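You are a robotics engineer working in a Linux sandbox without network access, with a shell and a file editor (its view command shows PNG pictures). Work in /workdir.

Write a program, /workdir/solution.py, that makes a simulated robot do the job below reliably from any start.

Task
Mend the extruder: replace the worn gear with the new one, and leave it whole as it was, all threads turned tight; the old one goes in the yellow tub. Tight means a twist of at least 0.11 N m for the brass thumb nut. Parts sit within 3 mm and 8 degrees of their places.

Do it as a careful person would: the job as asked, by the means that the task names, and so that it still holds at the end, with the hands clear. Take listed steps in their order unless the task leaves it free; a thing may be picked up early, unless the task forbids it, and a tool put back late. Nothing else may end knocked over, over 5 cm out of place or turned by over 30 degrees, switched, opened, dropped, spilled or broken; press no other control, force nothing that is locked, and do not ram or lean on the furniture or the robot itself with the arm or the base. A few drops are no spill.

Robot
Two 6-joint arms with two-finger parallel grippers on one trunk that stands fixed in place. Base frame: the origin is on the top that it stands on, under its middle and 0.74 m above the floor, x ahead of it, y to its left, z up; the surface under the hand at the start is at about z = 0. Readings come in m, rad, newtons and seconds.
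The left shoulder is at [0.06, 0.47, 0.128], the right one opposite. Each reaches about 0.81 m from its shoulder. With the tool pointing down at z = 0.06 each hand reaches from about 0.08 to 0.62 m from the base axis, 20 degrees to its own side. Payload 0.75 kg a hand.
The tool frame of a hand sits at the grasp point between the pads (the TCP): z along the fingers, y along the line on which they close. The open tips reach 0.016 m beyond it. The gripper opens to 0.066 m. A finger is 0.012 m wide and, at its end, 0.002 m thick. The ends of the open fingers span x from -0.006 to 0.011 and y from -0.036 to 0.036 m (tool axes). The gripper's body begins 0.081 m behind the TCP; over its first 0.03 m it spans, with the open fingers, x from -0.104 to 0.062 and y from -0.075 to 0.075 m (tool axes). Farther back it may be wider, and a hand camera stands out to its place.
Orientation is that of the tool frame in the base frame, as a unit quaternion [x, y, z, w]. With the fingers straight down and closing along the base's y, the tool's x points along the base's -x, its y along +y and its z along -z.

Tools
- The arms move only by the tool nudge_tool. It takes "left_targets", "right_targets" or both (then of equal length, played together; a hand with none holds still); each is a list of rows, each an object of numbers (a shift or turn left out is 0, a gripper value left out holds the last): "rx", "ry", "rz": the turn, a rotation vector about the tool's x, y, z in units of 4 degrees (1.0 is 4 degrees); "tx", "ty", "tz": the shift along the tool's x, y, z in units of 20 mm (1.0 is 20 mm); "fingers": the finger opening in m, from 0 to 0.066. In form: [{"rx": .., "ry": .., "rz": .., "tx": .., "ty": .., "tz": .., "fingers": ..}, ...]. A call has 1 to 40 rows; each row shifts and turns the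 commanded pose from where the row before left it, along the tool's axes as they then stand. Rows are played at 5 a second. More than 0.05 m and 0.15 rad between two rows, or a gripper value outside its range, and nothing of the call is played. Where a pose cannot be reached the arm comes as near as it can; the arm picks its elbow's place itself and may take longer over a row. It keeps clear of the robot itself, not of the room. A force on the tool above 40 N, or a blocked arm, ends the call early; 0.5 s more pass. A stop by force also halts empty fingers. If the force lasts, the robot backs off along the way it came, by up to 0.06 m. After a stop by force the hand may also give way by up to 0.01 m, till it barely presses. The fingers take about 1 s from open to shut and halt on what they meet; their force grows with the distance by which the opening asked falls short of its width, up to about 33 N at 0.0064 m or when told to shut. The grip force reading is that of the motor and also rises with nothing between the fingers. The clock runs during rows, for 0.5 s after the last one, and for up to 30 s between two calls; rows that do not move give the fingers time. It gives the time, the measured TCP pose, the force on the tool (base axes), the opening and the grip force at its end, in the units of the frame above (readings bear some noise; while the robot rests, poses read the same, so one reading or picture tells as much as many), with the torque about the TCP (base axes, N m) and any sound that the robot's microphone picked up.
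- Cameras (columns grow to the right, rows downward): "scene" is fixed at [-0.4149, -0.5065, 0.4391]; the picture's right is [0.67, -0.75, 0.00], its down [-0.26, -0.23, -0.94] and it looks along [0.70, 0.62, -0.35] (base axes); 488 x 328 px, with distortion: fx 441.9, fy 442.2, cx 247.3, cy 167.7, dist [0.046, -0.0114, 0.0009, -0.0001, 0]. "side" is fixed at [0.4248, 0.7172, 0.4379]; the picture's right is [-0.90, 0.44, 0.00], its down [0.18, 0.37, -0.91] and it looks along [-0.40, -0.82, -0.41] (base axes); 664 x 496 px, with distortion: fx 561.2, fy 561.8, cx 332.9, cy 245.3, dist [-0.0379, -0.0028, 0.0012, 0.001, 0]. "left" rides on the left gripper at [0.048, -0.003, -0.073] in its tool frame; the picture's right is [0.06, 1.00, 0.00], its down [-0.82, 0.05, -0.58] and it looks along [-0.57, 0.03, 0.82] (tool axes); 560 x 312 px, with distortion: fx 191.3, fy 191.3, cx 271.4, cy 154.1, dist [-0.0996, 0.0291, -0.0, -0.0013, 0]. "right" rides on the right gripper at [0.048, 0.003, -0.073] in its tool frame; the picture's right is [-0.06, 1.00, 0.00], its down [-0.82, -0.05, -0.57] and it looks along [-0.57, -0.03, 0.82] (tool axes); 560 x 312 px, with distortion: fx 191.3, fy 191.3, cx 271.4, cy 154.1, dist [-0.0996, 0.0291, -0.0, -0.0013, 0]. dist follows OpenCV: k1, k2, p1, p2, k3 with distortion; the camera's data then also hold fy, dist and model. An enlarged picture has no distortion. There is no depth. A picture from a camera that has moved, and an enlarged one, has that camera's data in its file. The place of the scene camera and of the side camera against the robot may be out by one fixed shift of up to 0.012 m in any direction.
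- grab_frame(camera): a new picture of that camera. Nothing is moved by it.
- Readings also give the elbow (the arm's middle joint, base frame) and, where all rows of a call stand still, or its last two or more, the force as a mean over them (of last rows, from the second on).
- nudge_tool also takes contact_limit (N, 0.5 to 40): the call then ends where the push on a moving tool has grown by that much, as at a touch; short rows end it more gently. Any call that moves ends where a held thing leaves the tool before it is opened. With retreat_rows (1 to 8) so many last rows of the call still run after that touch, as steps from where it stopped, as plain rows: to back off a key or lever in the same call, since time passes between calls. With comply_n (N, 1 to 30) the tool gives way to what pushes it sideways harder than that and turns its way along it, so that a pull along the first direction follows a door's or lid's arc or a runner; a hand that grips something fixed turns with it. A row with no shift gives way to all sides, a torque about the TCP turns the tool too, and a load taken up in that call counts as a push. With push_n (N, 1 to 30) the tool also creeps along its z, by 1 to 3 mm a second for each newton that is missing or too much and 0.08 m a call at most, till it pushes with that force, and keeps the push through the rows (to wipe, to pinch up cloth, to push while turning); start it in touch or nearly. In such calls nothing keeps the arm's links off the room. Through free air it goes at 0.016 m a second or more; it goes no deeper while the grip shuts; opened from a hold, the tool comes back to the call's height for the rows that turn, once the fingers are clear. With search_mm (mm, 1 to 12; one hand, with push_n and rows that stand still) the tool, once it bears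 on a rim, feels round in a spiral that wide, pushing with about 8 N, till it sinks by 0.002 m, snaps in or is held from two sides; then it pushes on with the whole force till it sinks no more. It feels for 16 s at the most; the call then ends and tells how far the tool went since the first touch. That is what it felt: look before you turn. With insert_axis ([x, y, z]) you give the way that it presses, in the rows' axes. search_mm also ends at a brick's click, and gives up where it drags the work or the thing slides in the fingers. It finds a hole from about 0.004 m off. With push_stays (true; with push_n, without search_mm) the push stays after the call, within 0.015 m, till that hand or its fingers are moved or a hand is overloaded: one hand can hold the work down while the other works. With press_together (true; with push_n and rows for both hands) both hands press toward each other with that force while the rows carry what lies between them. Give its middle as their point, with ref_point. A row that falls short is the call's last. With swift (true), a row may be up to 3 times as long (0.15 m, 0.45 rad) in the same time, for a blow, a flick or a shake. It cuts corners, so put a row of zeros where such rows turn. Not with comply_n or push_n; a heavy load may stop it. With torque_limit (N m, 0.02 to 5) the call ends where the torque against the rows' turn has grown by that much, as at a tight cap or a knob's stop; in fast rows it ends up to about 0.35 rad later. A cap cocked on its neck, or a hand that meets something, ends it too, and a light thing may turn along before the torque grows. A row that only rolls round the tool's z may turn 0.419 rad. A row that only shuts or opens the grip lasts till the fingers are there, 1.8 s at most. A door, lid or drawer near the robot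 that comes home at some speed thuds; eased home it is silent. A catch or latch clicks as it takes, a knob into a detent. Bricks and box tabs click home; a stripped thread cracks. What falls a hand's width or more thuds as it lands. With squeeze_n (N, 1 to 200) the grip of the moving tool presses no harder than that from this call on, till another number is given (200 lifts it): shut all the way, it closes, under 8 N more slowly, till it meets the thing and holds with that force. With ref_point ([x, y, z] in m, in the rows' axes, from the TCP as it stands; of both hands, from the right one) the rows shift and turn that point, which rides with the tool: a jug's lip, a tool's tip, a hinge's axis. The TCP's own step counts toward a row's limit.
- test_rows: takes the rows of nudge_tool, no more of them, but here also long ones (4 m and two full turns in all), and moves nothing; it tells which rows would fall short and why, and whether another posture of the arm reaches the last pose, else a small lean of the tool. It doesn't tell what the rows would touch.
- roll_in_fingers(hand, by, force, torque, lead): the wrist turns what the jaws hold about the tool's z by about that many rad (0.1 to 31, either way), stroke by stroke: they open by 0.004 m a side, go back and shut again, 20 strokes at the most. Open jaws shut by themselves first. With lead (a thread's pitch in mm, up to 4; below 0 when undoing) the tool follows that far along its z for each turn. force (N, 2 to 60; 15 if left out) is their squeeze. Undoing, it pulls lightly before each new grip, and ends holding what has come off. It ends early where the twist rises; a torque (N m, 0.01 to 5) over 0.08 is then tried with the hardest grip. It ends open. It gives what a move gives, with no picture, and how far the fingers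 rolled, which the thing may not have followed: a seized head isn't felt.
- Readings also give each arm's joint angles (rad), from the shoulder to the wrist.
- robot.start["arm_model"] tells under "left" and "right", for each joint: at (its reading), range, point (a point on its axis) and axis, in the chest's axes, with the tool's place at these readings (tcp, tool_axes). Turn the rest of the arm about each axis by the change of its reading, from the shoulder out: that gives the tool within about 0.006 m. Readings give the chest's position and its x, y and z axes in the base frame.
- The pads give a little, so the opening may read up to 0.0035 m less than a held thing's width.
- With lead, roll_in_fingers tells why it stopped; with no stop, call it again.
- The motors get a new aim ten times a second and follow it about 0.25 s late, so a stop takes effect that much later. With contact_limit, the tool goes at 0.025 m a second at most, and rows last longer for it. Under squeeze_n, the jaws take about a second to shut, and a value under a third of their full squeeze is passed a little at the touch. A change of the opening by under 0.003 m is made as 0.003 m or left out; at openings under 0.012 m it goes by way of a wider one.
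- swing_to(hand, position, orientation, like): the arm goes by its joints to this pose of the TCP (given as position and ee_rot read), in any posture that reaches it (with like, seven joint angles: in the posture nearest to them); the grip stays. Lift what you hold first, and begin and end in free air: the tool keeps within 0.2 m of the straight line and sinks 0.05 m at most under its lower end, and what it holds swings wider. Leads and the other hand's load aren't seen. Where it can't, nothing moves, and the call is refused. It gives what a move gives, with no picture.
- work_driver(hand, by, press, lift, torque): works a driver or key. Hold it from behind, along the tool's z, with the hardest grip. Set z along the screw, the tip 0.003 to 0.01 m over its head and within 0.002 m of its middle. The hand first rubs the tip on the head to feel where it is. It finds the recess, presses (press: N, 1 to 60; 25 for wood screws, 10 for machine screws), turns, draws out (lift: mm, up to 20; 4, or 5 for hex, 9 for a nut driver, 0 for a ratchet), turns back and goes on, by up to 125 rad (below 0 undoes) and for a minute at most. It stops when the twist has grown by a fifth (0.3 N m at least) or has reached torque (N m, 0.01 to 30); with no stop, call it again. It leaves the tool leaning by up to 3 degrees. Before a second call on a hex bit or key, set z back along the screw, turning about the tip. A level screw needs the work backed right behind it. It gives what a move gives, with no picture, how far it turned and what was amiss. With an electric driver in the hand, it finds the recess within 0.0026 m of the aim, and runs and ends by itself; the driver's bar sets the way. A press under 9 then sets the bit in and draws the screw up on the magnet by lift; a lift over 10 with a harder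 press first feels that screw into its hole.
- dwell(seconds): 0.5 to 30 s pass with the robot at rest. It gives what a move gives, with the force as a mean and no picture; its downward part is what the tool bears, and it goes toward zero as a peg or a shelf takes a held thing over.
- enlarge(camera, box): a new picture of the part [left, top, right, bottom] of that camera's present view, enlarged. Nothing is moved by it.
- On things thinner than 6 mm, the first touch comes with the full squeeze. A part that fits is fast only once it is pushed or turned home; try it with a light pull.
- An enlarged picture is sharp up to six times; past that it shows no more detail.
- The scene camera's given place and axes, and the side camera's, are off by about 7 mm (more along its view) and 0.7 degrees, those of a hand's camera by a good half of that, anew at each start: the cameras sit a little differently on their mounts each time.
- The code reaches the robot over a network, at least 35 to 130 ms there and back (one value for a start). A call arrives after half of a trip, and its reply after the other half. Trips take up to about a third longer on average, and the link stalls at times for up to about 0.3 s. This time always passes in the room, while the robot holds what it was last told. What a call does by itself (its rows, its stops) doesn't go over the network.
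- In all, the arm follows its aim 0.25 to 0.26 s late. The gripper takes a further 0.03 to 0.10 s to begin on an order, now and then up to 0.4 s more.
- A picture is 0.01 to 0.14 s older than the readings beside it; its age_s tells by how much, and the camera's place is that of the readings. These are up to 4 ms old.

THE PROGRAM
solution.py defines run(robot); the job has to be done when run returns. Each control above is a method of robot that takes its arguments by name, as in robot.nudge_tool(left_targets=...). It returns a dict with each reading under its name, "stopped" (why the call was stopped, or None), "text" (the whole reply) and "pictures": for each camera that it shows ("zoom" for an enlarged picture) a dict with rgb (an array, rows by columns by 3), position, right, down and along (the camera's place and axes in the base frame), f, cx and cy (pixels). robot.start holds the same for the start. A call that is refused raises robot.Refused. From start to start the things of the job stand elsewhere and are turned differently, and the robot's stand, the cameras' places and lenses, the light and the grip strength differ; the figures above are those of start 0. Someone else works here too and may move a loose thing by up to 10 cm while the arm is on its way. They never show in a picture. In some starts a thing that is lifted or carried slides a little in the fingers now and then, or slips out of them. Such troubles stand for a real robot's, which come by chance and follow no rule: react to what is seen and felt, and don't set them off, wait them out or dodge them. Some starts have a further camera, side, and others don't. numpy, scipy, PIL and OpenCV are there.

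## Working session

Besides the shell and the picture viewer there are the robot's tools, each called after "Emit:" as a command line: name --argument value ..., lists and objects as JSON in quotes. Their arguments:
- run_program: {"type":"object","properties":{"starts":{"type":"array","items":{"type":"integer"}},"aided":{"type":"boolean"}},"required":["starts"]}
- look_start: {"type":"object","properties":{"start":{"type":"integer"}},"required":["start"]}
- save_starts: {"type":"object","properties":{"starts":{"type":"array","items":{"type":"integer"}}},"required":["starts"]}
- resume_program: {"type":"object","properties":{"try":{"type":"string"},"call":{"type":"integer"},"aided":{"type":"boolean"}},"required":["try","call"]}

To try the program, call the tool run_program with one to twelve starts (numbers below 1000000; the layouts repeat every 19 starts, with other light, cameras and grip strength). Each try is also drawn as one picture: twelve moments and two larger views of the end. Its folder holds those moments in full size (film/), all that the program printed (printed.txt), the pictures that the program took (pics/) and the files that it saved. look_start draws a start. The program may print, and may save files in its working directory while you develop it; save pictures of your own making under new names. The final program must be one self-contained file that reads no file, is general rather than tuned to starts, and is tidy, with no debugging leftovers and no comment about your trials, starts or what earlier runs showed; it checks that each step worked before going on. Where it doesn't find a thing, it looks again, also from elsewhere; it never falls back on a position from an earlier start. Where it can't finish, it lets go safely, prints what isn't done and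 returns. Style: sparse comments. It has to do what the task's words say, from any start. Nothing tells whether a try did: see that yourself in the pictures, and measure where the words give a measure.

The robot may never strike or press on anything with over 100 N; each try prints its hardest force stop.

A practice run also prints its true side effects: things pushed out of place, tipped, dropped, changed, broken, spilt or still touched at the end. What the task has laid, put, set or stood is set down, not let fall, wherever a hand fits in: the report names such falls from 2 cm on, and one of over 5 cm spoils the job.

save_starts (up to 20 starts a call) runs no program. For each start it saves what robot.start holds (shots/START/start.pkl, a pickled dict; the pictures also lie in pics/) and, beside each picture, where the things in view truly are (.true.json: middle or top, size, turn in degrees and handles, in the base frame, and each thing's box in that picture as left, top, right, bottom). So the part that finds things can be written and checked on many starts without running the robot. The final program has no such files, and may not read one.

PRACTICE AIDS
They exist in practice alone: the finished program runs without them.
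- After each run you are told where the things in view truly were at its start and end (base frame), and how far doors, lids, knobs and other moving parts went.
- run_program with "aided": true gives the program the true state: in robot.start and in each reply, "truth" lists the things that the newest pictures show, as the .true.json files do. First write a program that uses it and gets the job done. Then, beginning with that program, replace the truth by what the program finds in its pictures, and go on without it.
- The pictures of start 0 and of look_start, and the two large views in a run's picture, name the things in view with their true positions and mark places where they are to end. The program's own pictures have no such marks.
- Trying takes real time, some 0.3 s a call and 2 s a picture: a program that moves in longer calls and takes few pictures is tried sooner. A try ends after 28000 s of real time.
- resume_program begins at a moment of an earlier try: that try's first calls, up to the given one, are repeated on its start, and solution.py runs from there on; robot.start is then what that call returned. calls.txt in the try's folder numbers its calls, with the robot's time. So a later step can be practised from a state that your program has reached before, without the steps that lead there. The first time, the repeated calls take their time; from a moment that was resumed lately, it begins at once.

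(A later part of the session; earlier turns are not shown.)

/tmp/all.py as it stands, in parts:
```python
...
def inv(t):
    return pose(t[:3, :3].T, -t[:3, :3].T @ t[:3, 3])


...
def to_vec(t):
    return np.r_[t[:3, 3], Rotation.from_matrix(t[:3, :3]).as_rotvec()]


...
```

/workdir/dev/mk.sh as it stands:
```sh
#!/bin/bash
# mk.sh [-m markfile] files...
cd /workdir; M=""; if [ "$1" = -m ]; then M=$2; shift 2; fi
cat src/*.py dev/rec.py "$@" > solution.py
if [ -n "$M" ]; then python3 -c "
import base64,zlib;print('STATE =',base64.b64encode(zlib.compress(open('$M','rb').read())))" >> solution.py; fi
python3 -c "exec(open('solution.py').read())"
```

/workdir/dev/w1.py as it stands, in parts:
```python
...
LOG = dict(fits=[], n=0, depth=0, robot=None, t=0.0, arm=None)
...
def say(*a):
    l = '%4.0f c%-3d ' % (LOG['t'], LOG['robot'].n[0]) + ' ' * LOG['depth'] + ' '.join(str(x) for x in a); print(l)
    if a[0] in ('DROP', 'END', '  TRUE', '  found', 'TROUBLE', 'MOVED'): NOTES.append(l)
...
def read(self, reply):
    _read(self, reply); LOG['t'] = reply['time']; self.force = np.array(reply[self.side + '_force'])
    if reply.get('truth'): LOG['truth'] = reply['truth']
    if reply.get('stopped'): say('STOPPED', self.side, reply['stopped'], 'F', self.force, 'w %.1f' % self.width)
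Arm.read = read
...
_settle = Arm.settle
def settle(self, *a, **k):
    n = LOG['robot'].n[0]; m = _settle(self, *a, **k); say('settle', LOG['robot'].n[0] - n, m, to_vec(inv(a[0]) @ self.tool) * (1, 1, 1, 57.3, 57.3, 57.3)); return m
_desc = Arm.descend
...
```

Emit:
run_program --starts '[85,86,87,88,89,90,91,92,93,94,95,96]'

```text
start 85: the program ran to its end; ended at 870 s after 651 calls; force stops 0; side effects: none; picture: runs/030_start85/film.png
truly, at the start (base frame, m): extruder motor middle [0.195, 0.066, 0.053], turned -123.0 degrees; idler lever middle [0.18, 0.057, 0.06], turned -123.0 degrees; aluminium spacer middle [0.19, 0.087, 0.06], turned -123.0 degrees; heat sink middle [0.195, 0.066, 0.076], turned -123.0 degrees; cooling fan middle [0.195, 0.066, 0.087], turned -123.0 degrees; fan guard middle [0.195, 0.066, 0.095], turned -123.0 degrees; new gear middle [0.188, 0.273, 0.012], turned -79.0 degrees; brass thumb nut middle [0.19, 0.087, 0.104], turned -123.0 degrees; brass thumb nut middle [0.2, 0.044, 0.104], turned -123.0 degrees; worn gear middle [0.195, 0.066, 0.06], turned -123.0 degrees; yellow tub top [0.178, -0.26, 0.004], turned -103.0 degrees; extruder leaflet middle [0.392, 0.04, 0.133], turned -89.0 degrees; spare part dish middle [0.188, 0.273, 0.006], turned -79.0 degrees; yellow tub middle [0.178, -0.26, 0.015], turned -103.0 degrees
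truly, at the end (base frame, m): extruder motor middle [0.194, 0.066, 0.053], turned -124.0 degrees; idler lever middle [0.179, 0.057, 0.06], turned -124.0 degrees; aluminium spacer middle [0.19, 0.087, 0.06], turned -124.0 degrees; heat sink middle [0.195, 0.065, 0.076], turned -124.0 degrees; cooling fan middle [0.195, 0.065, 0.087], turned -124.0 degrees; fan guard middle [0.194, 0.066, 0.095], turned -124.0 degrees; new gear middle [0.194, 0.066, 0.06], turned -106.0 degrees; brass thumb nut middle [0.19, 0.087, 0.104], turned 50.0 degrees; brass thumb nut middle [0.199, 0.044, 0.104], turned 120.0 degrees; worn gear middle [0.179, -0.256, 0.012], turned -146.0 degrees; yellow tub top [0.178, -0.259, 0.004], turned -103.0 degrees; teal t-shirt middle [0.307, -0.552, 0.048], its own corners (two of the hem, then the upper outer ends) [[0.213, -0.561, 0.007], [0.317, -0.534, 0.006], [0.226, -0.682, 0.016], [0.238, -0.493, 0.005]], the middle of its top edge [0.417, -0.585, 0.009], 12% lying open; yellow tub middle [0.178, -0.259, 0.015], turned -103.0 degrees; spare part dish middle [0.188, 0.273, 0.006], turned -79.0 degrees; wash basket middle [0.315, -0.575, 0.043], turned -90.0 degrees; extruder leaflet middle [0.392, 0.04, 0.133], turned -89.0 degrees

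start 86: the program ran to its end; ended at 907 s after 661 calls; force stops 0; side effects: none; picture: runs/030_start86/film.png
truly, at the start (base frame, m): extruder motor middle [0.206, 0.101, 0.053], turned -94.0 degrees; idler lever middle [0.198, 0.086, 0.06], turned -94.0 degrees; aluminium spacer middle [0.192, 0.118, 0.06], turned -94.0 degrees; heat sink middle [0.206, 0.101, 0.076], turned -94.0 degrees; cooling fan middle [0.206, 0.101, 0.087], turned -94.0 degrees; fan guard middle [0.206, 0.101, 0.095], turned -94.0 degrees; new gear middle [0.332, 0.263, 0.012], turned -105.0 degrees; brass thumb nut middle [0.192, 0.118, 0.104], turned -94.0 degrees; brass thumb nut middle [0.221, 0.085, 0.104], turned -94.0 degrees; worn gear middle [0.206, 0.101, 0.06], turned -94.0 degrees; yellow tub top [0.256, -0.229, 0.004], turned -51.0 degrees; extruder leaflet middle [0.509, -0.059, 0.133], turned -96.0 degrees; yellow tub middle [0.256, -0.229, 0.015], turned -51.0 degrees; spare part dish middle [0.332, 0.263, 0.006], turned -105.0 degrees
truly, at the end (base frame, m): extruder motor middle [0.208, 0.103, 0.053], turned -92.0 degrees; idler lever middle [0.2, 0.087, 0.06], turned -92.0 degrees; aluminium spacer middle [0.193, 0.119, 0.06], turned -92.0 degrees; heat sink middle [0.208, 0.102, 0.076], turned -92.0 degrees; cooling fan middle [0.209, 0.103, 0.087], turned -92.0 degrees; fan guard middle [0.209, 0.102, 0.095], turned -92.0 degrees; new gear middle [0.208, 0.103, 0.06], turned -134.0 degrees; brass thumb nut middle [0.193, 0.119, 0.104], turned 179.0 degrees; brass thumb nut middle [0.223, 0.087, 0.104], turned -171.0 degrees; worn gear middle [0.257, -0.226, 0.012], turned -160.0 degrees; yellow tub top [0.256, -0.229, 0.004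], turned -51.0 degrees; yellow tub middle [0.256, -0.229, 0.015], turned -51.0 degrees; spare part dish middle [0.332, 0.263, 0.006], turned -105.0 degrees; teal t-shirt middle [0.407, -0.552, 0.048], its own corners (two of the hem, then the upper outer ends) [[0.313, -0.56, 0.007], [0.418, -0.533, 0.006], [0.327, -0.681, 0.016], [0.338, -0.493, 0.005]], the middle of its top edge [0.518, -0.585, 0.009], 12% lying open; wash basket middle [0.415, -0.575, 0.043], turned -90.0 degrees

start 87: the program ran to its end; ended at 1158 s after 686 calls; force stops 0; side effects: none; picture: runs/030_start87/film.png
truly, at the start (base frame, m): extruder motor middle [0.165, -0.022, 0.053], turned -130.0 degrees; idler lever middle [0.15, -0.029, 0.06], turned -130.0 degrees; aluminium spacer middle [0.163, 0.0, 0.06], turned -130.0 degrees; heat sink middle [0.165, -0.022, 0.076], turned -130.0 degrees; cooling fan middle [0.165, -0.022, 0.087], turned -130.0 degrees; fan guard middle [0.165, -0.022, 0.095], turned -130.0 degrees; new gear middle [0.299, 0.299, 0.012], turned -64.0 degrees; brass thumb nut middle [0.163, 0.0, 0.104], turned -130.0 degrees; brass thumb nut middle [0.167, -0.044, 0.104], turned -130.0 degrees; worn gear middle [0.165, -0.022, 0.06], turned -130.0 degrees; yellow tub top [0.287, -0.234, 0.004], turned -106.0 degrees; extruder leaflet middle [0.498, -0.073, 0.133], turned -90.0 degrees; yellow tub middle [0.287, -0.234, 0.015], turned -106.0 degrees; spare part dish middle [0.299, 0.299, 0.006], turned -64.0 degrees
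truly, at the end (base frame, m): extruder motor middle [0.165, -0.022, 0.053], turned -130.0 degrees; idler lever middle [0.149, -0.029, 0.06], turned -130.0 degrees; aluminium spacer middle [0.163, 0.0, 0.06], turned -130.0 degrees; heat sink middle [0.136, -0.153, 0.01], turned -83.0 degrees; cooling fan middle [0.236, -0.105, 0.005], turned -85.0 degrees; fan guard middle [0.17, -0.132, 0.003], turned -140.0 degrees; new gear middle [0.299, 0.299, 0.012], turned -64.0 degrees; brass thumb nut middle [0.271, 0.043, 0.007], turned -156.0 degrees; brass thumb nut middle [0.268, -0.054, 0.007], turned 175.0 degrees; worn gear middle [0.165, -0.022, 0.06], turned -130.0 degrees; yellow tub top [0.287, -0.234, 0.004], turned -106.0 degrees; spare part dish middle [0.299, 0.299, 0.006], turned -64.0 degrees; yellow tub middle [0.287, -0.234, 0.015], turned -106.0 degrees; teal t-shirt middle [0.407, -0.552, 0.048], its own corners (two of the hem, then the upper outer ends) [[0.313, -0.561, 0.007], [0.417, -0.534, 0.006], [0.326, -0.682, 0.016], [0.338, -0.493, 0.005]], the middle of its top edge [0.517, -0.585, 0.009], 12% lying open
Stopped: the heat sink can't be picked up. Not done: take off the heat sink; put the worn gear in the tub; fit the new gear; fit the heat sink; fit the fan; fit the guard; fit the thumb nut; fit the thumb nut.

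start 88: the program ran to its end; ended at 833 s after 621 calls; force stops 0; side effects: none; picture: runs/030_start88/film.png
truly, at the start (base frame, m): extruder motor middle [0.139, -0.086, 0.053], turned -84.0 degrees; idler lever middle [0.133, -0.102, 0.06], turned -84.0 degrees; aluminium spacer middle [0.122, -0.072, 0.06], turned -84.0 degrees; heat sink middle [0.139, -0.086, 0.076], turned -84.0 degrees; cooling fan middle [0.139, -0.086, 0.087], turned -84.0 degrees; fan guard middle [0.139, -0.086, 0.095], turned -84.0 degrees; new gear middle [0.223, 0.251, 0.012], turned -110.0 degrees; brass thumb nut middle [0.122, -0.072, 0.104], turned -84.0 degrees; brass thumb nut middle [0.156, -0.1, 0.104], turned -84.0 degrees; worn gear middle [0.139, -0.086, 0.06], turned -84.0 degrees; yellow tub top [0.253, -0.291, 0.004], turned -97.0 degrees; extruder leaflet middle [0.486, -0.038, 0.133], turned -81.0 degrees; yellow tub middle [0.253, -0.291, 0.015], turned -97.0 degrees; spare part dish middle [0.223, 0.251, 0.006], turned -110.0 degrees; teal t-shirt middle [0.407, -0.552, 0.048], its own corners (two of the hem, then the upper outer ends) [[0.313, -0.56, 0.007], [0.418, -0.533, 0.006], [0.327, -0.681, 0.016], [0.338, -0.493, 0.005]], the middle of its top edge [0.518, -0.585, 0.009], 12% lying open; wash basket middle [0.415, -0.575, 0.043], turned -90.0 degrees
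truly, at the end (base frame, m): extruder motor middle [0.139, -0.086, 0.053], turned -84.0 degrees; idler lever middle [0.133, -0.102, 0.06], turned -85.0 degrees; aluminium spacer middle [0.122, -0.072, 0.06], turned -85.0 degrees; heat sink middle [0.139, -0.085, 0.076], turned -85.0 degrees; cooling fan middle [0.139, -0.085, 0.087], turned -85.0 degrees; fan guard middle [0.139, -0.085, 0.095], turned -85.0 degrees; new gear middle [0.139, -0.086, 0.06], turned -82.0 degrees; brass thumb nut middle [0.122, -0.072, 0.104], turned -127.0 degrees; brass thumb nut middle [0.156, -0.1, 0.104], turned -148.0 degrees; worn gear middle [0.254, -0.29, 0.012], turned -175.0 degrees; yellow tub top [0.253, -0.29, 0.004], turned -97.0 degrees; yellow tub middle [0.253, -0.29, 0.015], turned -97.0 degrees; spare part dish middle [0.223, 0.251, 0.006], turned -110.0 degrees; teal t-shirt middle [0.407, -0.552, 0.048], its own corners (two of the hem, then the upper outer ends) [[0.313, -0.56, 0.007], [0.418, -0.533, 0.006], [0.327, -0.681, 0.016], [0.338, -0.493, 0.005]], the middle of its top edge [0.518, -0.585, 0.009], 12% lying open; wash basket middle [0.415, -0.575, 0.043], turned -90.0 degrees

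start 89: the program ran to its end; ended at 828 s after 598 calls; force stops 0; side effects: none; picture: runs/030_start89/film.png
truly, at the start (base frame, m): extruder motor middle [0.123, 0.114, 0.053], turned -92.0 degrees; idler lever middle [0.115, 0.099, 0.06], turned -92.0 degrees; aluminium spacer middle [0.108, 0.13, 0.06], turned -92.0 degrees; heat sink middle [0.123, 0.114, 0.076], turned -92.0 degrees; cooling fan middle [0.123, 0.114, 0.087], turned -92.0 degrees; fan guard middle [0.123, 0.114, 0.095], turned -92.0 degrees; new gear middle [0.212, 0.288, 0.012], turned -86.0 degrees; brass thumb nut middle [0.108, 0.13, 0.104], turned -92.0 degrees; brass thumb nut middle [0.138, 0.098, 0.104], turned -92.0 degrees; worn gear middle [0.123, 0.114, 0.06], turned -92.0 degrees; teal t-shirt middle [0.357, -0.502, 0.048], its own corners (two of the hem, then the upper outer ends) [[0.263, -0.511, 0.007], [0.367, -0.484, 0.006], [0.276, -0.632, 0.016], [0.288, -0.443, 0.005]], the middle of its top edge [0.467, -0.535, 0.009], 12% lying open; wash basket middle [0.365, -0.525, 0.043], turned -90.0 degrees; yellow tub middle [0.256, -0.253, 0.015], turned -87.0 degrees; spare part dish middle [0.212, 0.288, 0.006], turned -86.0 degrees
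truly, at the end (base frame, m): extruder motor middle [0.123, 0.116, 0.053], turned -93.0 degrees; idler lever middle [0.114, 0.101, 0.06], turned -93.0 degrees; aluminium spacer middle [0.108, 0.132, 0.06], turned -93.0 degrees; heat sink middle [0.123, 0.115, 0.076], turned -93.0 degrees; cooling fan middle [0.123, 0.115, 0.087], turned -93.0 degrees; fan guard middle [0.122, 0.115, 0.095], turned -93.0 degrees; new gear middle [0.123, 0.116, 0.06], turned -90.0 degrees; brass thumb nut middle [0.108, 0.132, 0.104], turned 178.0 degrees; brass thumb nut middle [0.137, 0.1, 0.104], turned -165.0 degrees; spare part dish middle [0.212, 0.288, 0.006], turned -86.0 degrees; teal t-shirt middle [0.357, -0.502, 0.048], its own corners (two of the hem, then the upper outer ends) [[0.263, -0.511, 0.007], [0.367, -0.484, 0.006], [0.276, -0.632, 0.016], [0.288, -0.443, 0.005]], the middle of its top edge [0.467, -0.535, 0.009], 12% lying open; yellow tub middle [0.257, -0.252, 0.015], turned -87.0 degrees; wash basket middle [0.365, -0.525, 0.043], turned -90.0 degrees

start 90: the program ran to its end; ended at 922 s after 664 calls; force stops 0; side effects: none; picture: runs/030_start90/film.png
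truly, at the start (base frame, m): extruder motor middle [0.178, 0.064, 0.053], turned -135.0 degrees; idler lever middle [0.162, 0.059, 0.06], turned -135.0 degrees; aluminium spacer middle [0.178, 0.086, 0.06], turned -135.0 degrees; heat sink middle [0.178, 0.064, 0.076], turned -135.0 degrees; cooling fan middle [0.178, 0.064, 0.087], turned -135.0 degrees; fan guard middle [0.178, 0.064, 0.095], turned -135.0 degrees; new gear middle [0.243, 0.248, 0.012], turned -64.0 degrees; brass thumb nut middle [0.178, 0.086, 0.104], turned -135.0 degrees; brass thumb nut middle [0.178, 0.042, 0.104], turned -135.0 degrees; worn gear middle [0.178, 0.064, 0.06], turned -135.0 degrees; extruder leaflet middle [0.457, -0.055, 0.133], turned -95.0 degrees; spare part dish middle [0.243, 0.248, 0.006], turned -64.0 degrees; yellow tub middle [0.228, -0.255, 0.015], turned -116.0 degrees
truly, at the end (base frame, m): extruder motor middle [0.178, 0.065, 0.053], turned -135.0 degrees; idler lever middle [0.162, 0.059, 0.06], turned -136.0 degrees; aluminium spacer middle [0.178, 0.087, 0.06], turned -135.0 degrees; heat sink middle [0.178, 0.064, 0.076], turned -135.0 degrees; cooling fan middle [0.179, 0.064, 0.087], turned -135.0 degrees; fan guard middle [0.178, 0.064, 0.095], turned -135.0 degrees; new gear middle [0.178, 0.064, 0.06], turned -117.0 degrees; brass thumb nut middle [0.178, 0.086, 0.104], turned 107.0 degrees; brass thumb nut middle [0.178, 0.043, 0.104], turned 89.0 degrees; worn gear middle [0.231, -0.251, 0.012], turned -126.0 degrees; yellow tub top [0.229, -0.253, 0.004], turned -116.0 degrees; yellow tub middle [0.229, -0.253, 0.015], turned -116.0 degrees; spare part dish middle [0.243, 0.248, 0.006], turned -64.0 degrees; teal t-shirt middle [0.357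, -0.552, 0.048], its own corners (two of the hem, then the upper outer ends) [[0.263, -0.561, 0.007], [0.368, -0.533, 0.006], [0.277, -0.681, 0.016], [0.288, -0.493, 0.005]], the middle of its top edge [0.468, -0.585, 0.009], 12% lying open; wash basket middle [0.365, -0.575, 0.043], turned -90.0 degrees

start 91: the program ran to its end; ended at 801 s after 591 calls; force stops 0; side effects: none; picture: runs/030_start91/film.png
truly, at the start (base frame, m): extruder motor middle [0.208, 0.029, 0.053], turned -141.0 degrees; idler lever middle [0.191, 0.025, 0.06], turned -141.0 degrees; aluminium spacer middle [0.21, 0.05, 0.06], turned -141.0 degrees; heat sink middle [0.208, 0.029, 0.076], turned -141.0 degrees; cooling fan middle [0.208, 0.029, 0.087], turned -141.0 degrees; fan guard middle [0.208, 0.029, 0.095], turned -141.0 degrees; new gear middle [0.228, 0.2, 0.012], turned -85.0 degrees; brass thumb nut middle [0.21, 0.05, 0.104], turned -141.0 degrees; brass thumb nut middle [0.205, 0.007, 0.104], turned -141.0 degrees; worn gear middle [0.208, 0.029, 0.06], turned -141.0 degrees; yellow tub top [0.234, -0.229, 0.004], turned -78.0 degrees; extruder leaflet middle [0.494, -0.062, 0.133], turned -101.0 degrees; spare part dish middle [0.228, 0.2, 0.006], turned -85.0 degrees; yellow tub middle [0.234, -0.229, 0.015], turned -78.0 degrees
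truly, at the end (base frame, m): extruder motor middle [0.207, 0.029, 0.053], turned -141.0 degrees; idler lever middle [0.191, 0.025, 0.06], turned -141.0 degrees; aluminium spacer middle [0.21, 0.051, 0.06], turned -141.0 degrees; heat sink middle [0.208, 0.028, 0.076], turned -141.0 degrees; cooling fan middle [0.208, 0.028, 0.087], turned -141.0 degrees; fan guard middle [0.207, 0.028, 0.095], turned -141.0 degrees; new gear middle [0.208, 0.029, 0.06], turned -139.0 degrees; brass thumb nut middle [0.21, 0.05, 0.104], turned 84.0 degrees; brass thumb nut middle [0.205, 0.007, 0.104], turned 84.0 degrees; worn gear middle [0.236, -0.224, 0.012], turned -159.0 degrees; yellow tub top [0.235, -0.227, 0.004], turned -78.0 degrees; yellow tub middle [0.235, -0.227, 0.015], turned -78.0 degrees; spare part dish middle [0.228, 0.2, 0.006], turned -85.0 degrees; teal t-shirt middle [0.407, -0.552, 0.048], its own corners (two of the hem, then the upper outer ends) [[0.313, -0.56, 0.007], [0.418, -0.533, 0.006], [0.327, -0.681, 0.016], [0.338, -0.493, 0.005]], the middle of its top edge [0.518, -0.585, 0.009], 12% lying open; wash basket middle [0.415, -0.575, 0.043], turned -90.0 degrees

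start 92: the program ran to its end; ended at 917 s after 670 calls; force stops 0; side effects: none; picture: runs/030_start92/film.png
truly, at the start (base frame, m): extruder motor middle [0.262, 0.004, 0.053], turned -96.0 degrees; idler lever middle [0.253, -0.01, 0.06], turned -96.0 degrees; aluminium spacer middle [0.248, 0.021, 0.06], turned -96.0 degrees; heat sink middle [0.262, 0.004, 0.076], turned -96.0 degrees; cooling fan middle [0.262, 0.004, 0.087], turned -96.0 degrees; fan guard middle [0.262, 0.004, 0.095], turned -96.0 degrees; new gear middle [0.224, 0.326, 0.012], turned -127.0 degrees; brass thumb nut middle [0.248, 0.021, 0.104], turned -96.0 degrees; brass thumb nut middle [0.275, -0.013, 0.104], turned -96.0 degrees; yellow tub top [0.168, -0.173, 0.004], turned -71.0 degrees; extruder leaflet middle [0.449, 0.023, 0.133], turned -92.0 degrees; spare part dish middle [0.224, 0.326, 0.006], turned -127.0 degrees; yellow tub middle [0.168, -0.173, 0.015], turned -71.0 degrees
truly, at the end (base frame, m): extruder motor middle [0.262, 0.006, 0.053], turned -96.0 degrees; idler lever middle [0.253, -0.009, 0.06], turned -96.0 degrees; aluminium spacer middle [0.248, 0.022, 0.06], turned -96.0 degrees; heat sink middle [0.262, 0.005, 0.076], turned -96.0 degrees; cooling fan middle [0.262, 0.006, 0.087], turned -96.0 degrees; fan guard middle [0.263, 0.006, 0.095], turned -96.0 degrees; new gear middle [0.262, 0.005, 0.06], turned -153.0 degrees; brass thumb nut middle [0.248, 0.022, 0.104], turned 161.0 degrees; brass thumb nut middle [0.276, -0.011, 0.104], turned 157.0 degrees; worn gear middle [0.171, -0.17, 0.012], turned -145.0 degrees; yellow tub top [0.168, -0.172, 0.004], turned -71.0 degrees; spare part dish middle [0.224, 0.326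, 0.006], turned -127.0 degrees; teal t-shirt middle [0.357, -0.502, 0.048], its own corners (two of the hem, then the upper outer ends) [[0.263, -0.511, 0.007], [0.367, -0.484, 0.006], [0.276, -0.632, 0.016], [0.288, -0.443, 0.005]], the middle of its top edge [0.467, -0.535, 0.009], 12% lying open; wash basket middle [0.365, -0.525, 0.043], turned -90.0 degrees; yellow tub middle [0.168, -0.172, 0.015], turned -71.0 degrees

start 93: the program ran to its end; ended at 827 s after 619 calls; force stops 0; side effects: none; picture: runs/030_start93/film.png
truly, at the start (base frame, m): extruder motor middle [0.236, -0.04, 0.053], turned -111.0 degrees; idler lever middle [0.223, -0.052, 0.06], turned -111.0 degrees; aluminium spacer middle [0.227, -0.02, 0.06], turned -111.0 degrees; heat sink middle [0.236, -0.04, 0.076], turned -111.0 degrees; cooling fan middle [0.236, -0.04, 0.087], turned -111.0 degrees; fan guard middle [0.236, -0.04, 0.095], turned -111.0 degrees; new gear middle [0.14, 0.269, 0.012], turned -122.0 degrees; brass thumb nut middle [0.227, -0.02, 0.104], turned -111.0 degrees; brass thumb nut middle [0.245, -0.06, 0.104], turned -111.0 degrees; worn gear middle [0.236, -0.04, 0.06], turned -111.0 degrees; yellow tub top [0.175, -0.246, 0.004], turned -65.0 degrees; extruder leaflet middle [0.42, -0.02, 0.133], turned -91.0 degrees; yellow tub middle [0.175, -0.246, 0.015], turned -65.0 degrees; spare part dish middle [0.14, 0.269, 0.006], turned -122.0 degrees; teal t-shirt middle [0.307, -0.552, 0.048], its own corners (two of the hem, then the upper outer ends) [[0.213, -0.561, 0.007], [0.318, -0.533, 0.006], [0.227, -0.681, 0.016], [0.238, -0.493, 0.005]], the middle of its top edge [0.418, -0.585, 0.009], 12% lying open; wash basket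 middle [0.315, -0.575, 0.043], turned -90.0 degrees
truly, at the end (base frame, m): extruder motor middle [0.236, -0.041, 0.053], turned -112.0 degrees; idler lever middle [0.223, -0.053, 0.06], turned -112.0 degrees; aluminium spacer middle [0.228, -0.021, 0.06], turned -112.0 degrees; heat sink middle [0.236, -0.04, 0.076], turned -112.0 degrees; cooling fan middle [0.236, -0.041, 0.087], turned -111.0 degrees; fan guard middle [0.236, -0.041, 0.095], turned -111.0 degrees; new gear middle [0.236, -0.041, 0.06], turned -124.0 degrees; brass thumb nut middle [0.227, -0.021, 0.104], turned -178.0 degrees; brass thumb nut middle [0.245, -0.061, 0.104], turned 168.0 degrees; worn gear middle [0.176, -0.243, 0.012], turned -149.0 degrees; yellow tub top [0.175, -0.245, 0.004], turned -65.0 degrees; teal t-shirt middle [0.307, -0.552, 0.048], its own corners (two of the hem, then the upper outer ends) [[0.213, -0.561, 0.007], [0.318, -0.533, 0.006], [0.227, -0.681, 0.016], [0.238, -0.493, 0.005]], the middle of its top edge [0.418, -0.585, 0.009], 12% lying open; spare part dish middle [0.14, 0.269, 0.006], turned -122.0 degrees; yellow tub middle [0.175, -0.245, 0.015], turned -65.0 degrees; wash basket middle [0.315, -0.575, 0.043], turned -90.0 degrees

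start 94: the program ran to its end; ended at 840 s after 621 calls; force stops 0; side effects: none; picture: runs/030_start94/film.png
truly, at the start (base frame, m): extruder motor middle [0.198, 0.048, 0.053], turned -60.0 degrees; idler lever middle [0.2, 0.031, 0.06], turned -60.0 degrees; aluminium spacer middle [0.177, 0.054, 0.06], turned -60.0 degrees; heat sink middle [0.198, 0.048, 0.076], turned -60.0 degrees; cooling fan middle [0.198, 0.048, 0.087], turned -60.0 degrees; fan guard middle [0.198, 0.048, 0.095], turned -60.0 degrees; new gear middle [0.206, 0.286, 0.012], turned -58.0 degrees; brass thumb nut middle [0.177, 0.054, 0.104], turned -60.0 degrees; brass thumb nut middle [0.22, 0.042, 0.104], turned -60.0 degrees; worn gear middle [0.198, 0.048, 0.06], turned -60.0 degrees; yellow tub top [0.185, -0.241, 0.004], turned -82.0 degrees; extruder leaflet middle [0.41, 0.0, 0.133], turned -92.0 degrees; spare part dish middle [0.206, 0.286, 0.006], turned -58.0 degrees; yellow tub middle [0.185, -0.241, 0.015], turned -82.0 degrees
truly, at the end (base frame, m): extruder motor middle [0.197, 0.048, 0.053], turned -61.0 degrees; idler lever middle [0.198, 0.031, 0.06], turned -61.0 degrees; aluminium spacer middle [0.177, 0.054, 0.06], turned -61.0 degrees; heat sink middle [0.198, 0.048, 0.076], turned -61.0 degrees; cooling fan middle [0.198, 0.048, 0.087], turned -61.0 degrees; fan guard middle [0.198, 0.048, 0.095], turned -61.0 degrees; new gear middle [0.198, 0.049, 0.06], turned -29.0 degrees; brass thumb nut middle [0.176, 0.055, 0.104], turned -115.0 degrees; brass thumb nut middle [0.219, 0.042, 0.104], turned -105.0 degrees; worn gear middle [0.187, -0.236, 0.012], turned -153.0 degrees; yellow tub top [0.186, -0.24, 0.004], turned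 -83.0 degrees; spare part dish middle [0.206, 0.286, 0.006], turned -58.0 degrees; teal t-shirt middle [0.307, -0.552, 0.048], its own corners (two of the hem, then the upper outer ends) [[0.213, -0.561, 0.007], [0.317, -0.534, 0.006], [0.226, -0.682, 0.016], [0.238, -0.493, 0.005]], the middle of its top edge [0.417, -0.585, 0.009], 12% lying open; yellow tub middle [0.186, -0.24, 0.015], turned -83.0 degrees; wash basket middle [0.315, -0.575, 0.043], turned -90.0 degrees

start 95: the program ran to its end; ended at 929 s after 698 calls; force stops 0; side effects: none; picture: runs/030_start95/film.png
truly, at the start (base frame, m): extruder motor middle [0.184, -0.008, 0.053], turned -44.0 degrees; idler lever middle [0.19, -0.024, 0.06], turned -44.0 degrees; aluminium spacer middle [0.162, -0.008, 0.06], turned -44.0 degrees; heat sink middle [0.184, -0.008, 0.076], turned -44.0 degrees; cooling fan middle [0.184, -0.008, 0.087], turned -44.0 degrees; fan guard middle [0.184, -0.008, 0.095], turned -44.0 degrees; new gear middle [0.281, 0.289, 0.012], turned -87.0 degrees; brass thumb nut middle [0.162, -0.008, 0.104], turned -44.0 degrees; brass thumb nut middle [0.206, -0.007, 0.104], turned -44.0 degrees; worn gear middle [0.184, -0.008, 0.06], turned -44.0 degrees; yellow tub top [0.195, -0.211, 0.004], turned -97.0 degrees; extruder leaflet middle [0.424, -0.04, 0.133], turned -96.0 degrees; spare part dish middle [0.281, 0.289, 0.006], turned -87.0 degrees; yellow tub middle [0.195, -0.211, 0.015], turned -97.0 degrees; teal t-shirt middle [0.357, -0.502, 0.048], its own corners (two of the hem, then the upper outer ends) [[0.263, -0.511, 0.007], [0.367, -0.484, 0.006], [0.276, -0.632, 0.016], [0.288, -0.443, 0.005]], the middle of its top edge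 [0.467, -0.535, 0.009], 12% lying open; wash basket middle [0.365, -0.525, 0.043], turned -90.0 degrees
truly, at the end (base frame, m): extruder motor middle [0.185, -0.006, 0.053], turned -41.0 degrees; idler lever middle [0.192, -0.022, 0.06], turned -41.0 degrees; aluminium spacer middle [0.163, -0.008, 0.06], turned -41.0 degrees; heat sink middle [0.185, -0.007, 0.076], turned -41.0 degrees; cooling fan middle [0.185, -0.007, 0.087], turned -41.0 degrees; fan guard middle [0.184, -0.006, 0.095], turned -41.0 degrees; new gear middle [0.185, -0.006, 0.06], turned -53.0 degrees; brass thumb nut middle [0.163, -0.008, 0.104], turned -147.0 degrees; brass thumb nut middle [0.206, -0.005, 0.104], turned -40.0 degrees; worn gear middle [0.197, -0.206, 0.012], turned -151.0 degrees; yellow tub top [0.196, -0.211, 0.004], turned -97.0 degrees; teal t-shirt middle [0.357, -0.502, 0.048], its own corners (two of the hem, then the upper outer ends) [[0.263, -0.511, 0.007], [0.367, -0.484, 0.006], [0.276, -0.632, 0.016], [0.288, -0.443, 0.005]], the middle of its top edge [0.467, -0.535, 0.009], 12% lying open; spare part dish middle [0.281, 0.289, 0.006], turned -87.0 degrees; yellow tub middle [0.196, -0.211, 0.015], turned -97.0 degrees; wash basket middle [0.365, -0.525, 0.043], turned -90.0 degrees

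start 96: the program ran to its end; ended at 886 s after 605 calls; force stops 0; side effects: none; picture: runs/030_start96/film.png
truly, at the start (base frame, m): extruder motor middle [0.153, -0.081, 0.053], turned -45.0 degrees; idler lever middle [0.159, -0.097, 0.06], turned -45.0 degrees; aluminium spacer middle [0.131, -0.081, 0.06], turned -45.0 degrees; heat sink middle [0.153, -0.081, 0.076], turned -45.0 degrees; cooling fan middle [0.153, -0.081, 0.087], turned -45.0 degrees; fan guard middle [0.153, -0.081, 0.095], turned -45.0 degrees; new gear middle [0.348, 0.274, 0.012], turned -91.0 degrees; brass thumb nut middle [0.131, -0.081, 0.104], turned -45.0 degrees; brass thumb nut middle [0.175, -0.081, 0.104], turned -45.0 degrees; worn gear middle [0.153, -0.081, 0.06], turned -45.0 degrees; yellow tub top [0.313, -0.285, 0.004], turned -99.0 degrees; yellow tub middle [0.313, -0.285, 0.015], turned -99.0 degrees; extruder leaflet middle [0.585, -0.052, 0.133], turned -93.0 degrees; spare part dish middle [0.348, 0.274, 0.006], turned -91.0 degrees; teal t-shirt middle [0.507, -0.552, 0.048], its own corners (two of the hem, then the upper outer ends) [[0.413, -0.561, 0.007], [0.517, -0.534, 0.006], [0.426, -0.682, 0.016], [0.438, -0.493, 0.005]], the middle of its top edge [0.617, -0.585, 0.009], 12% lying open; wash basket middle [0.515, -0.575, 0.043], turned -90.0 degrees
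truly, at the end (base frame, m): extruder motor middle [0.153, -0.081, 0.053], turned -45.0 degrees; idler lever middle [0.158, -0.098, 0.06], turned -45.0 degrees; aluminium spacer middle [0.131, -0.081, 0.06], turned -45.0 degrees; heat sink middle [0.153, -0.081, 0.076], turned -45.0 degrees; cooling fan middle [0.153, -0.081, 0.087], turned -136.0 degrees; fan guard middle [0.153, -0.081, 0.095], turned -46.0 degrees; new gear middle [0.153, -0.081, 0.06], turned -43.0 degrees; brass thumb nut middle [0.131, -0.081, 0.104], turned -54.0 degrees; brass thumb nut middle [0.175, -0.081, 0.104], turned -50.0 degrees; worn gear middle [0.315, -0.282, 0.012], turned -175.0 degrees; yellow tub top [0.313, -0.285, 0.004], turned -99.0 degrees; yellow tub middle [0.313, -0.285, 0.015], turned -99.0 degrees; spare part dish middle [0.348, 0.274, 0.006], turned -91.0 degrees; teal t-shirt middle [0.507, -0.552, 0.048], its own corners (two of the hem, then the upper outer ends) [[0.413, -0.561, 0.007], [0.517, -0.534, 0.006], [0.426, -0.682, 0.016], [0.438, -0.493, 0.005]], the middle of its top edge [0.617, -0.585, 0.009], 12% lying open; wash basket middle [0.515, -0.575, 0.043], turned -90.0 degrees
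```

```bash
cd /workdir; ls runs/030_start87/pics | wc -l; ls runs/030_start87/pics | grep png | sed -n '50,200p' | tr '\n' ' ' | sed 's/_zoom.png//g'; echo; ls runs/030_start96/pics | grep png | wc -l;  ls runs/030_start95/pics | grep png | wc -l; cat dev/util.py | head -40
```

```text
214
258 268 273 278 280 292 297 301 303 315 316 321 323 336 341 346 351 353 363 364 369 371 376 378 383 389 391 398 435 436 437 442 444 489 490 495 497 542 543 548 550 596 597 601 603 622 625 630 636 638 643 644 649 651 695 696 701 703 
155
157
import pickle,glob,os,sys
for _f in sorted(glob.glob('/workdir/src/*.py')):
    if os.path.basename(_f)[0] in os.environ.get('PARTS','abcdefghijklmnopqrstuvw'): exec(compile(open(_f).read(),_f,'exec'))
np.set_printoptions(precision=2,suppress=True,linewidth=200)
def load(f):
    p=pickle.load(open(f,'rb')); v=View(p); v.extra=p.get('extra'); return v
def grid(ims,cols):
    ims=list(ims)
    while len(ims)%cols: ims.append(ims[0]*0)
    return np.vstack([np.hstack(ims[i:i+cols]) for i in range(0,len(ims),cols)])
def bgr(v,s=1,g=0.75):
    im=cv2.resize(v.rgb[...,::-1],None,fx=s,fy=s,interpolation=cv2.INTER_CUBIC); return (255*(im/255.)**g).astype(np.uint8)
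def dots(im,us,s,col,r=18):
    for u in us: cv2.circle(im,tuple(((u+.5)*s*16-8).astype(int)),r,col,-1,cv2.LINE_AA,4)
    return im
def draw(v,t,E,s=1.5,boxes=(),mask=None,im=None,txt=None):
    im=bgr(v,s) if im is None else im
    E=E[visible(v,t,E,boxes,mask)]
    if len(E):
        n,tg,w=find_edges(v,t,E,3); u=v.project(apply(t,E[:,:3])); g=(w>0)&(np.abs(((tg-u)*n).sum(1))<1.5)
        dots(im,u[g],s,(255,255,0)); dots(im,u[~g],s,(0,0,255))
    if txt: cv2.putText(im,txt,(4,14),0,0.5,(0,255,255))
    return im
def ortho(v,T,z,half,res=0.1,c=(0,0),st=None):
    n=int(round(2*half/res)); x=-half+np.arange(n)*res; X,Y=np.meshgrid(x+c[0],-x+c[1]); m=v.project(apply(T,np.stack([X,Y,X*0+z],-1))).astype(np.float32)
    im=cv2.remap(v.rgb[...,::-1],m[...,0],m[...,1],cv2.INTER_CUBIC); im=(255*(im/255.)**0.65).astype(np.uint8)
    st=st or (5 if half>12 else 2)
    for g in range(-100,101,st):
        for ax in (0,1):
            i=int(round((g-c[0]+half)/res)) if ax==0 else int(round((half-g+c[1])/res))
            if 0<=i<len(x):
                sl=(slice(None,None,4),i) if ax==0 else (i,slice(None,None,4)); im[sl]=(255,255,0)
                cv2.putText(im,str(g),(i+1,10) if ax==0 else (0,i-2),0,0.35,(0,255,255))
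    return im
def bundle(groups,Ts,model,par,free,boxes=(),rngs=(8,6,4,3,3),prior=None,T0=None,quiet=False,pprior=0.3):
    """groups[i]: list of (view,arg,mask) sharing pose Ts[i]; model(par,arg)->edges"""
    par=dict(par); nv=len(groups); nf=len(free); T0=list(Ts) if T0 is None else T0; Ts=list(Ts)
    for rng in rngs:
        M=[]
        for i,g in enumerate(groups):
```

View /workdir/runs/030_start87/film.png

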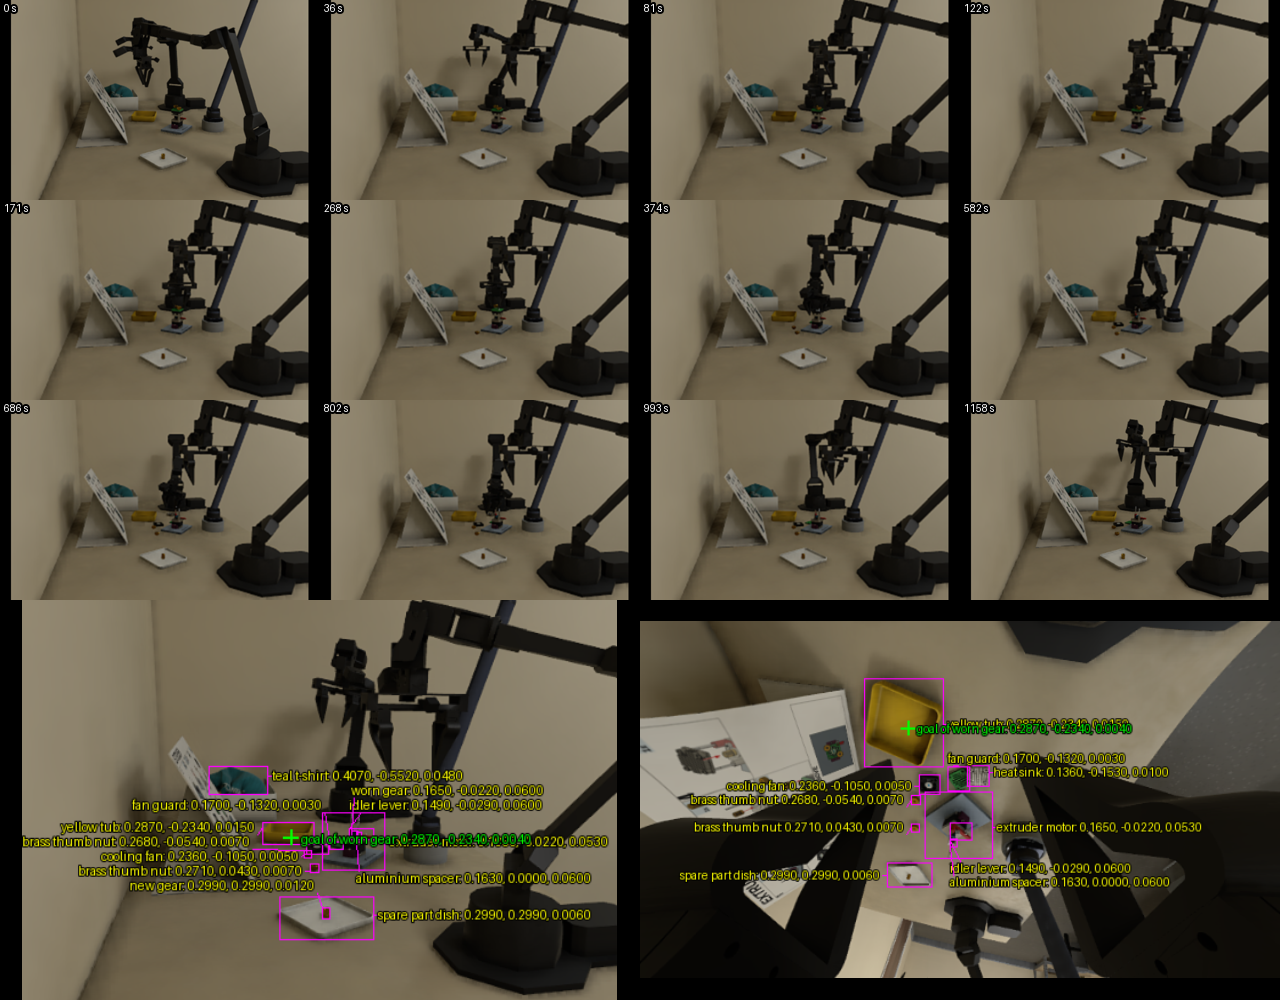

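```bash
cd /workdir && cat > dev/sheet.py <<'EOF'
import sys,glob,cv2,numpy as np
run,cols,w=sys.argv[1],int(sys.argv[2]),int(sys.argv[3]); lo,hi=int(sys.argv[4]),int(sys.argv[5])
ims=[]
for f in sorted(glob.glob(f'/workdir/runs/{run}/pics/*zoom.png'),key=lambda f:int(f.split('/')[-1].split('_')[0])):
    n=int(f.split('/')[-1].split('_')[0])
    if lo<=n<=hi:
        im=cv2.resize(cv2.imread(f),(w,int(w*312/560)),interpolation=cv2.INTER_AREA); im=(255*(im/255.)**.75).astype(np.uint8); cv2.putText(im,str(n),(3,14),0,.5,(0,255,255)); ims.append(im)
while len(ims)%cols: ims.append(ims[0]*0)
cv2.imwrite('/workdir/pics/m.png',np.vstack([np.hstack(ims[i:i+cols]) for i in range(0,len(ims),cols)]))
EOF
python3 dev/sheet.py 030_start87 6 250 297 703
```

```text
(no output)
```

View /workdir/pics/m.png

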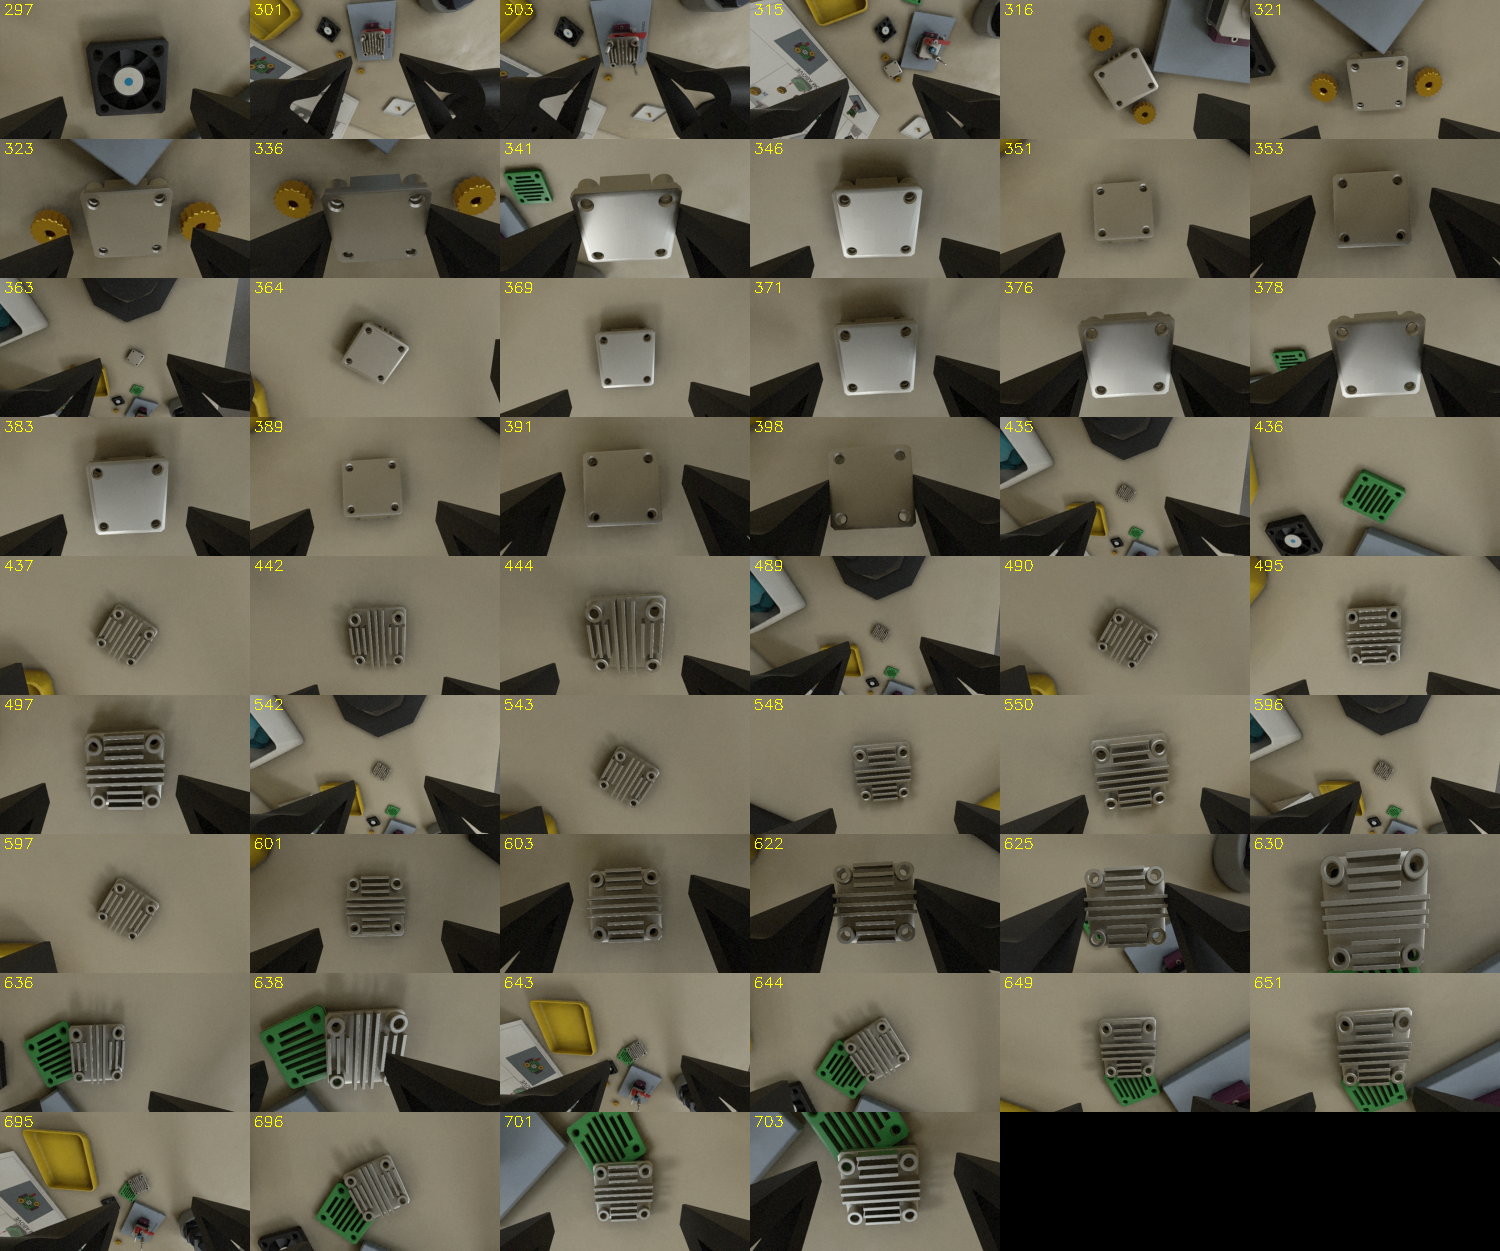

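```bash
cd /workdir && sed -n '395,450p' runs/030_start87/calls.txt | tr '\n' ';'; python3 - <<'EOF'
s=open('/workdir/dev/w1.py').read()
s=s.replace("def settle(self, *a, **k):\n    n = LOG['robot'].n[0]; m = _settle(self, *a, **k); say('settle', LOG['robot'].n[0] - n, m, to_vec(inv(a[0]) @ self.tool) * (1, 1, 1, 57.3, 57.3, 57.3)); return m",
"def settle(self, *a, **k):\n    n = LOG['robot'].n[0]; m = _settle(self, *a, **k); say('settle', LOG['robot'].n[0] - n, m, to_vec(inv(a[0]) @ self.tool) * (1, 1, 1, 57.3, 57.3, 57.3), 'sag', (1000 * self.sag).round(), 'fr', (1000 * self.friction).round(), 'q', self.q); return m")
s=s.replace("    if reply.get('stopped'):","    if reply.get('text') and any(w in reply['text'] for w in ('short', 'reach', 'clear', 'near')): say('TEXT', reply['text'][:300].replace('\\n', ' | '))\n    if reply.get('stopped'):")
open('/workdir/dev/w1.py','w').write(s)
EOF
dev/mk.sh dev/w1.py
```

```text
395 655.3 s nudge_tool;396 656.8 s nudge_tool;397 658.2 s nudge_tool;398 659.6 s nudge_tool;399 661.1 s nudge_tool;400 662.5 s nudge_tool;401 664.0 s nudge_tool;402 665.5 s nudge_tool;403 666.9 s nudge_tool;404 668.4 s nudge_tool;405 669.8 s nudge_tool;406 671.3 s nudge_tool;407 672.7 s nudge_tool;408 674.2 s nudge_tool;409 675.6 s nudge_tool;410 677.0 s nudge_tool;411 678.5 s nudge_tool;412 679.9 s nudge_tool;413 681.4 s nudge_tool;414 682.8 s nudge_tool;415 684.3 s nudge_tool;416 685.7 s nudge_tool;417 687.1 s nudge_tool;418 688.6 s nudge_tool;419 691.0 s nudge_tool;420 692.4 s nudge_tool;421 695.0 s nudge_tool;422 696.5 s nudge_tool;423 699.1 s nudge_tool;424 700.5 s nudge_tool;425 703.2 s nudge_tool;426 704.5 s nudge_tool;427 707.1 s nudge_tool;428 708.5 s nudge_tool;429 711.4 s nudge_tool;430 712.4 s nudge_tool;431 715.1 s nudge_tool;432 717.5 s nudge_tool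;433 719.6 s nudge_tool;434 720.6 s nudge_tool;435 722.2 s nudge_tool;436 725.1 s nudge_tool;437 725.2 s enlarge;438 727.3 s enlarge;439 734.9 s nudge_tool;440 737.0 s nudge_tool;441 739.6 s nudge_tool;442 742.2 s nudge_tool;443 742.3 s enlarge;444 744.7 s nudge_tool;445 744.9 s enlarge;446 746.4 s nudge_tool;447 747.8 s nudge_tool;448 749.2 s nudge_tool;449 750.7 s nudge_tool;450 752.1 s nudge_tool;
```

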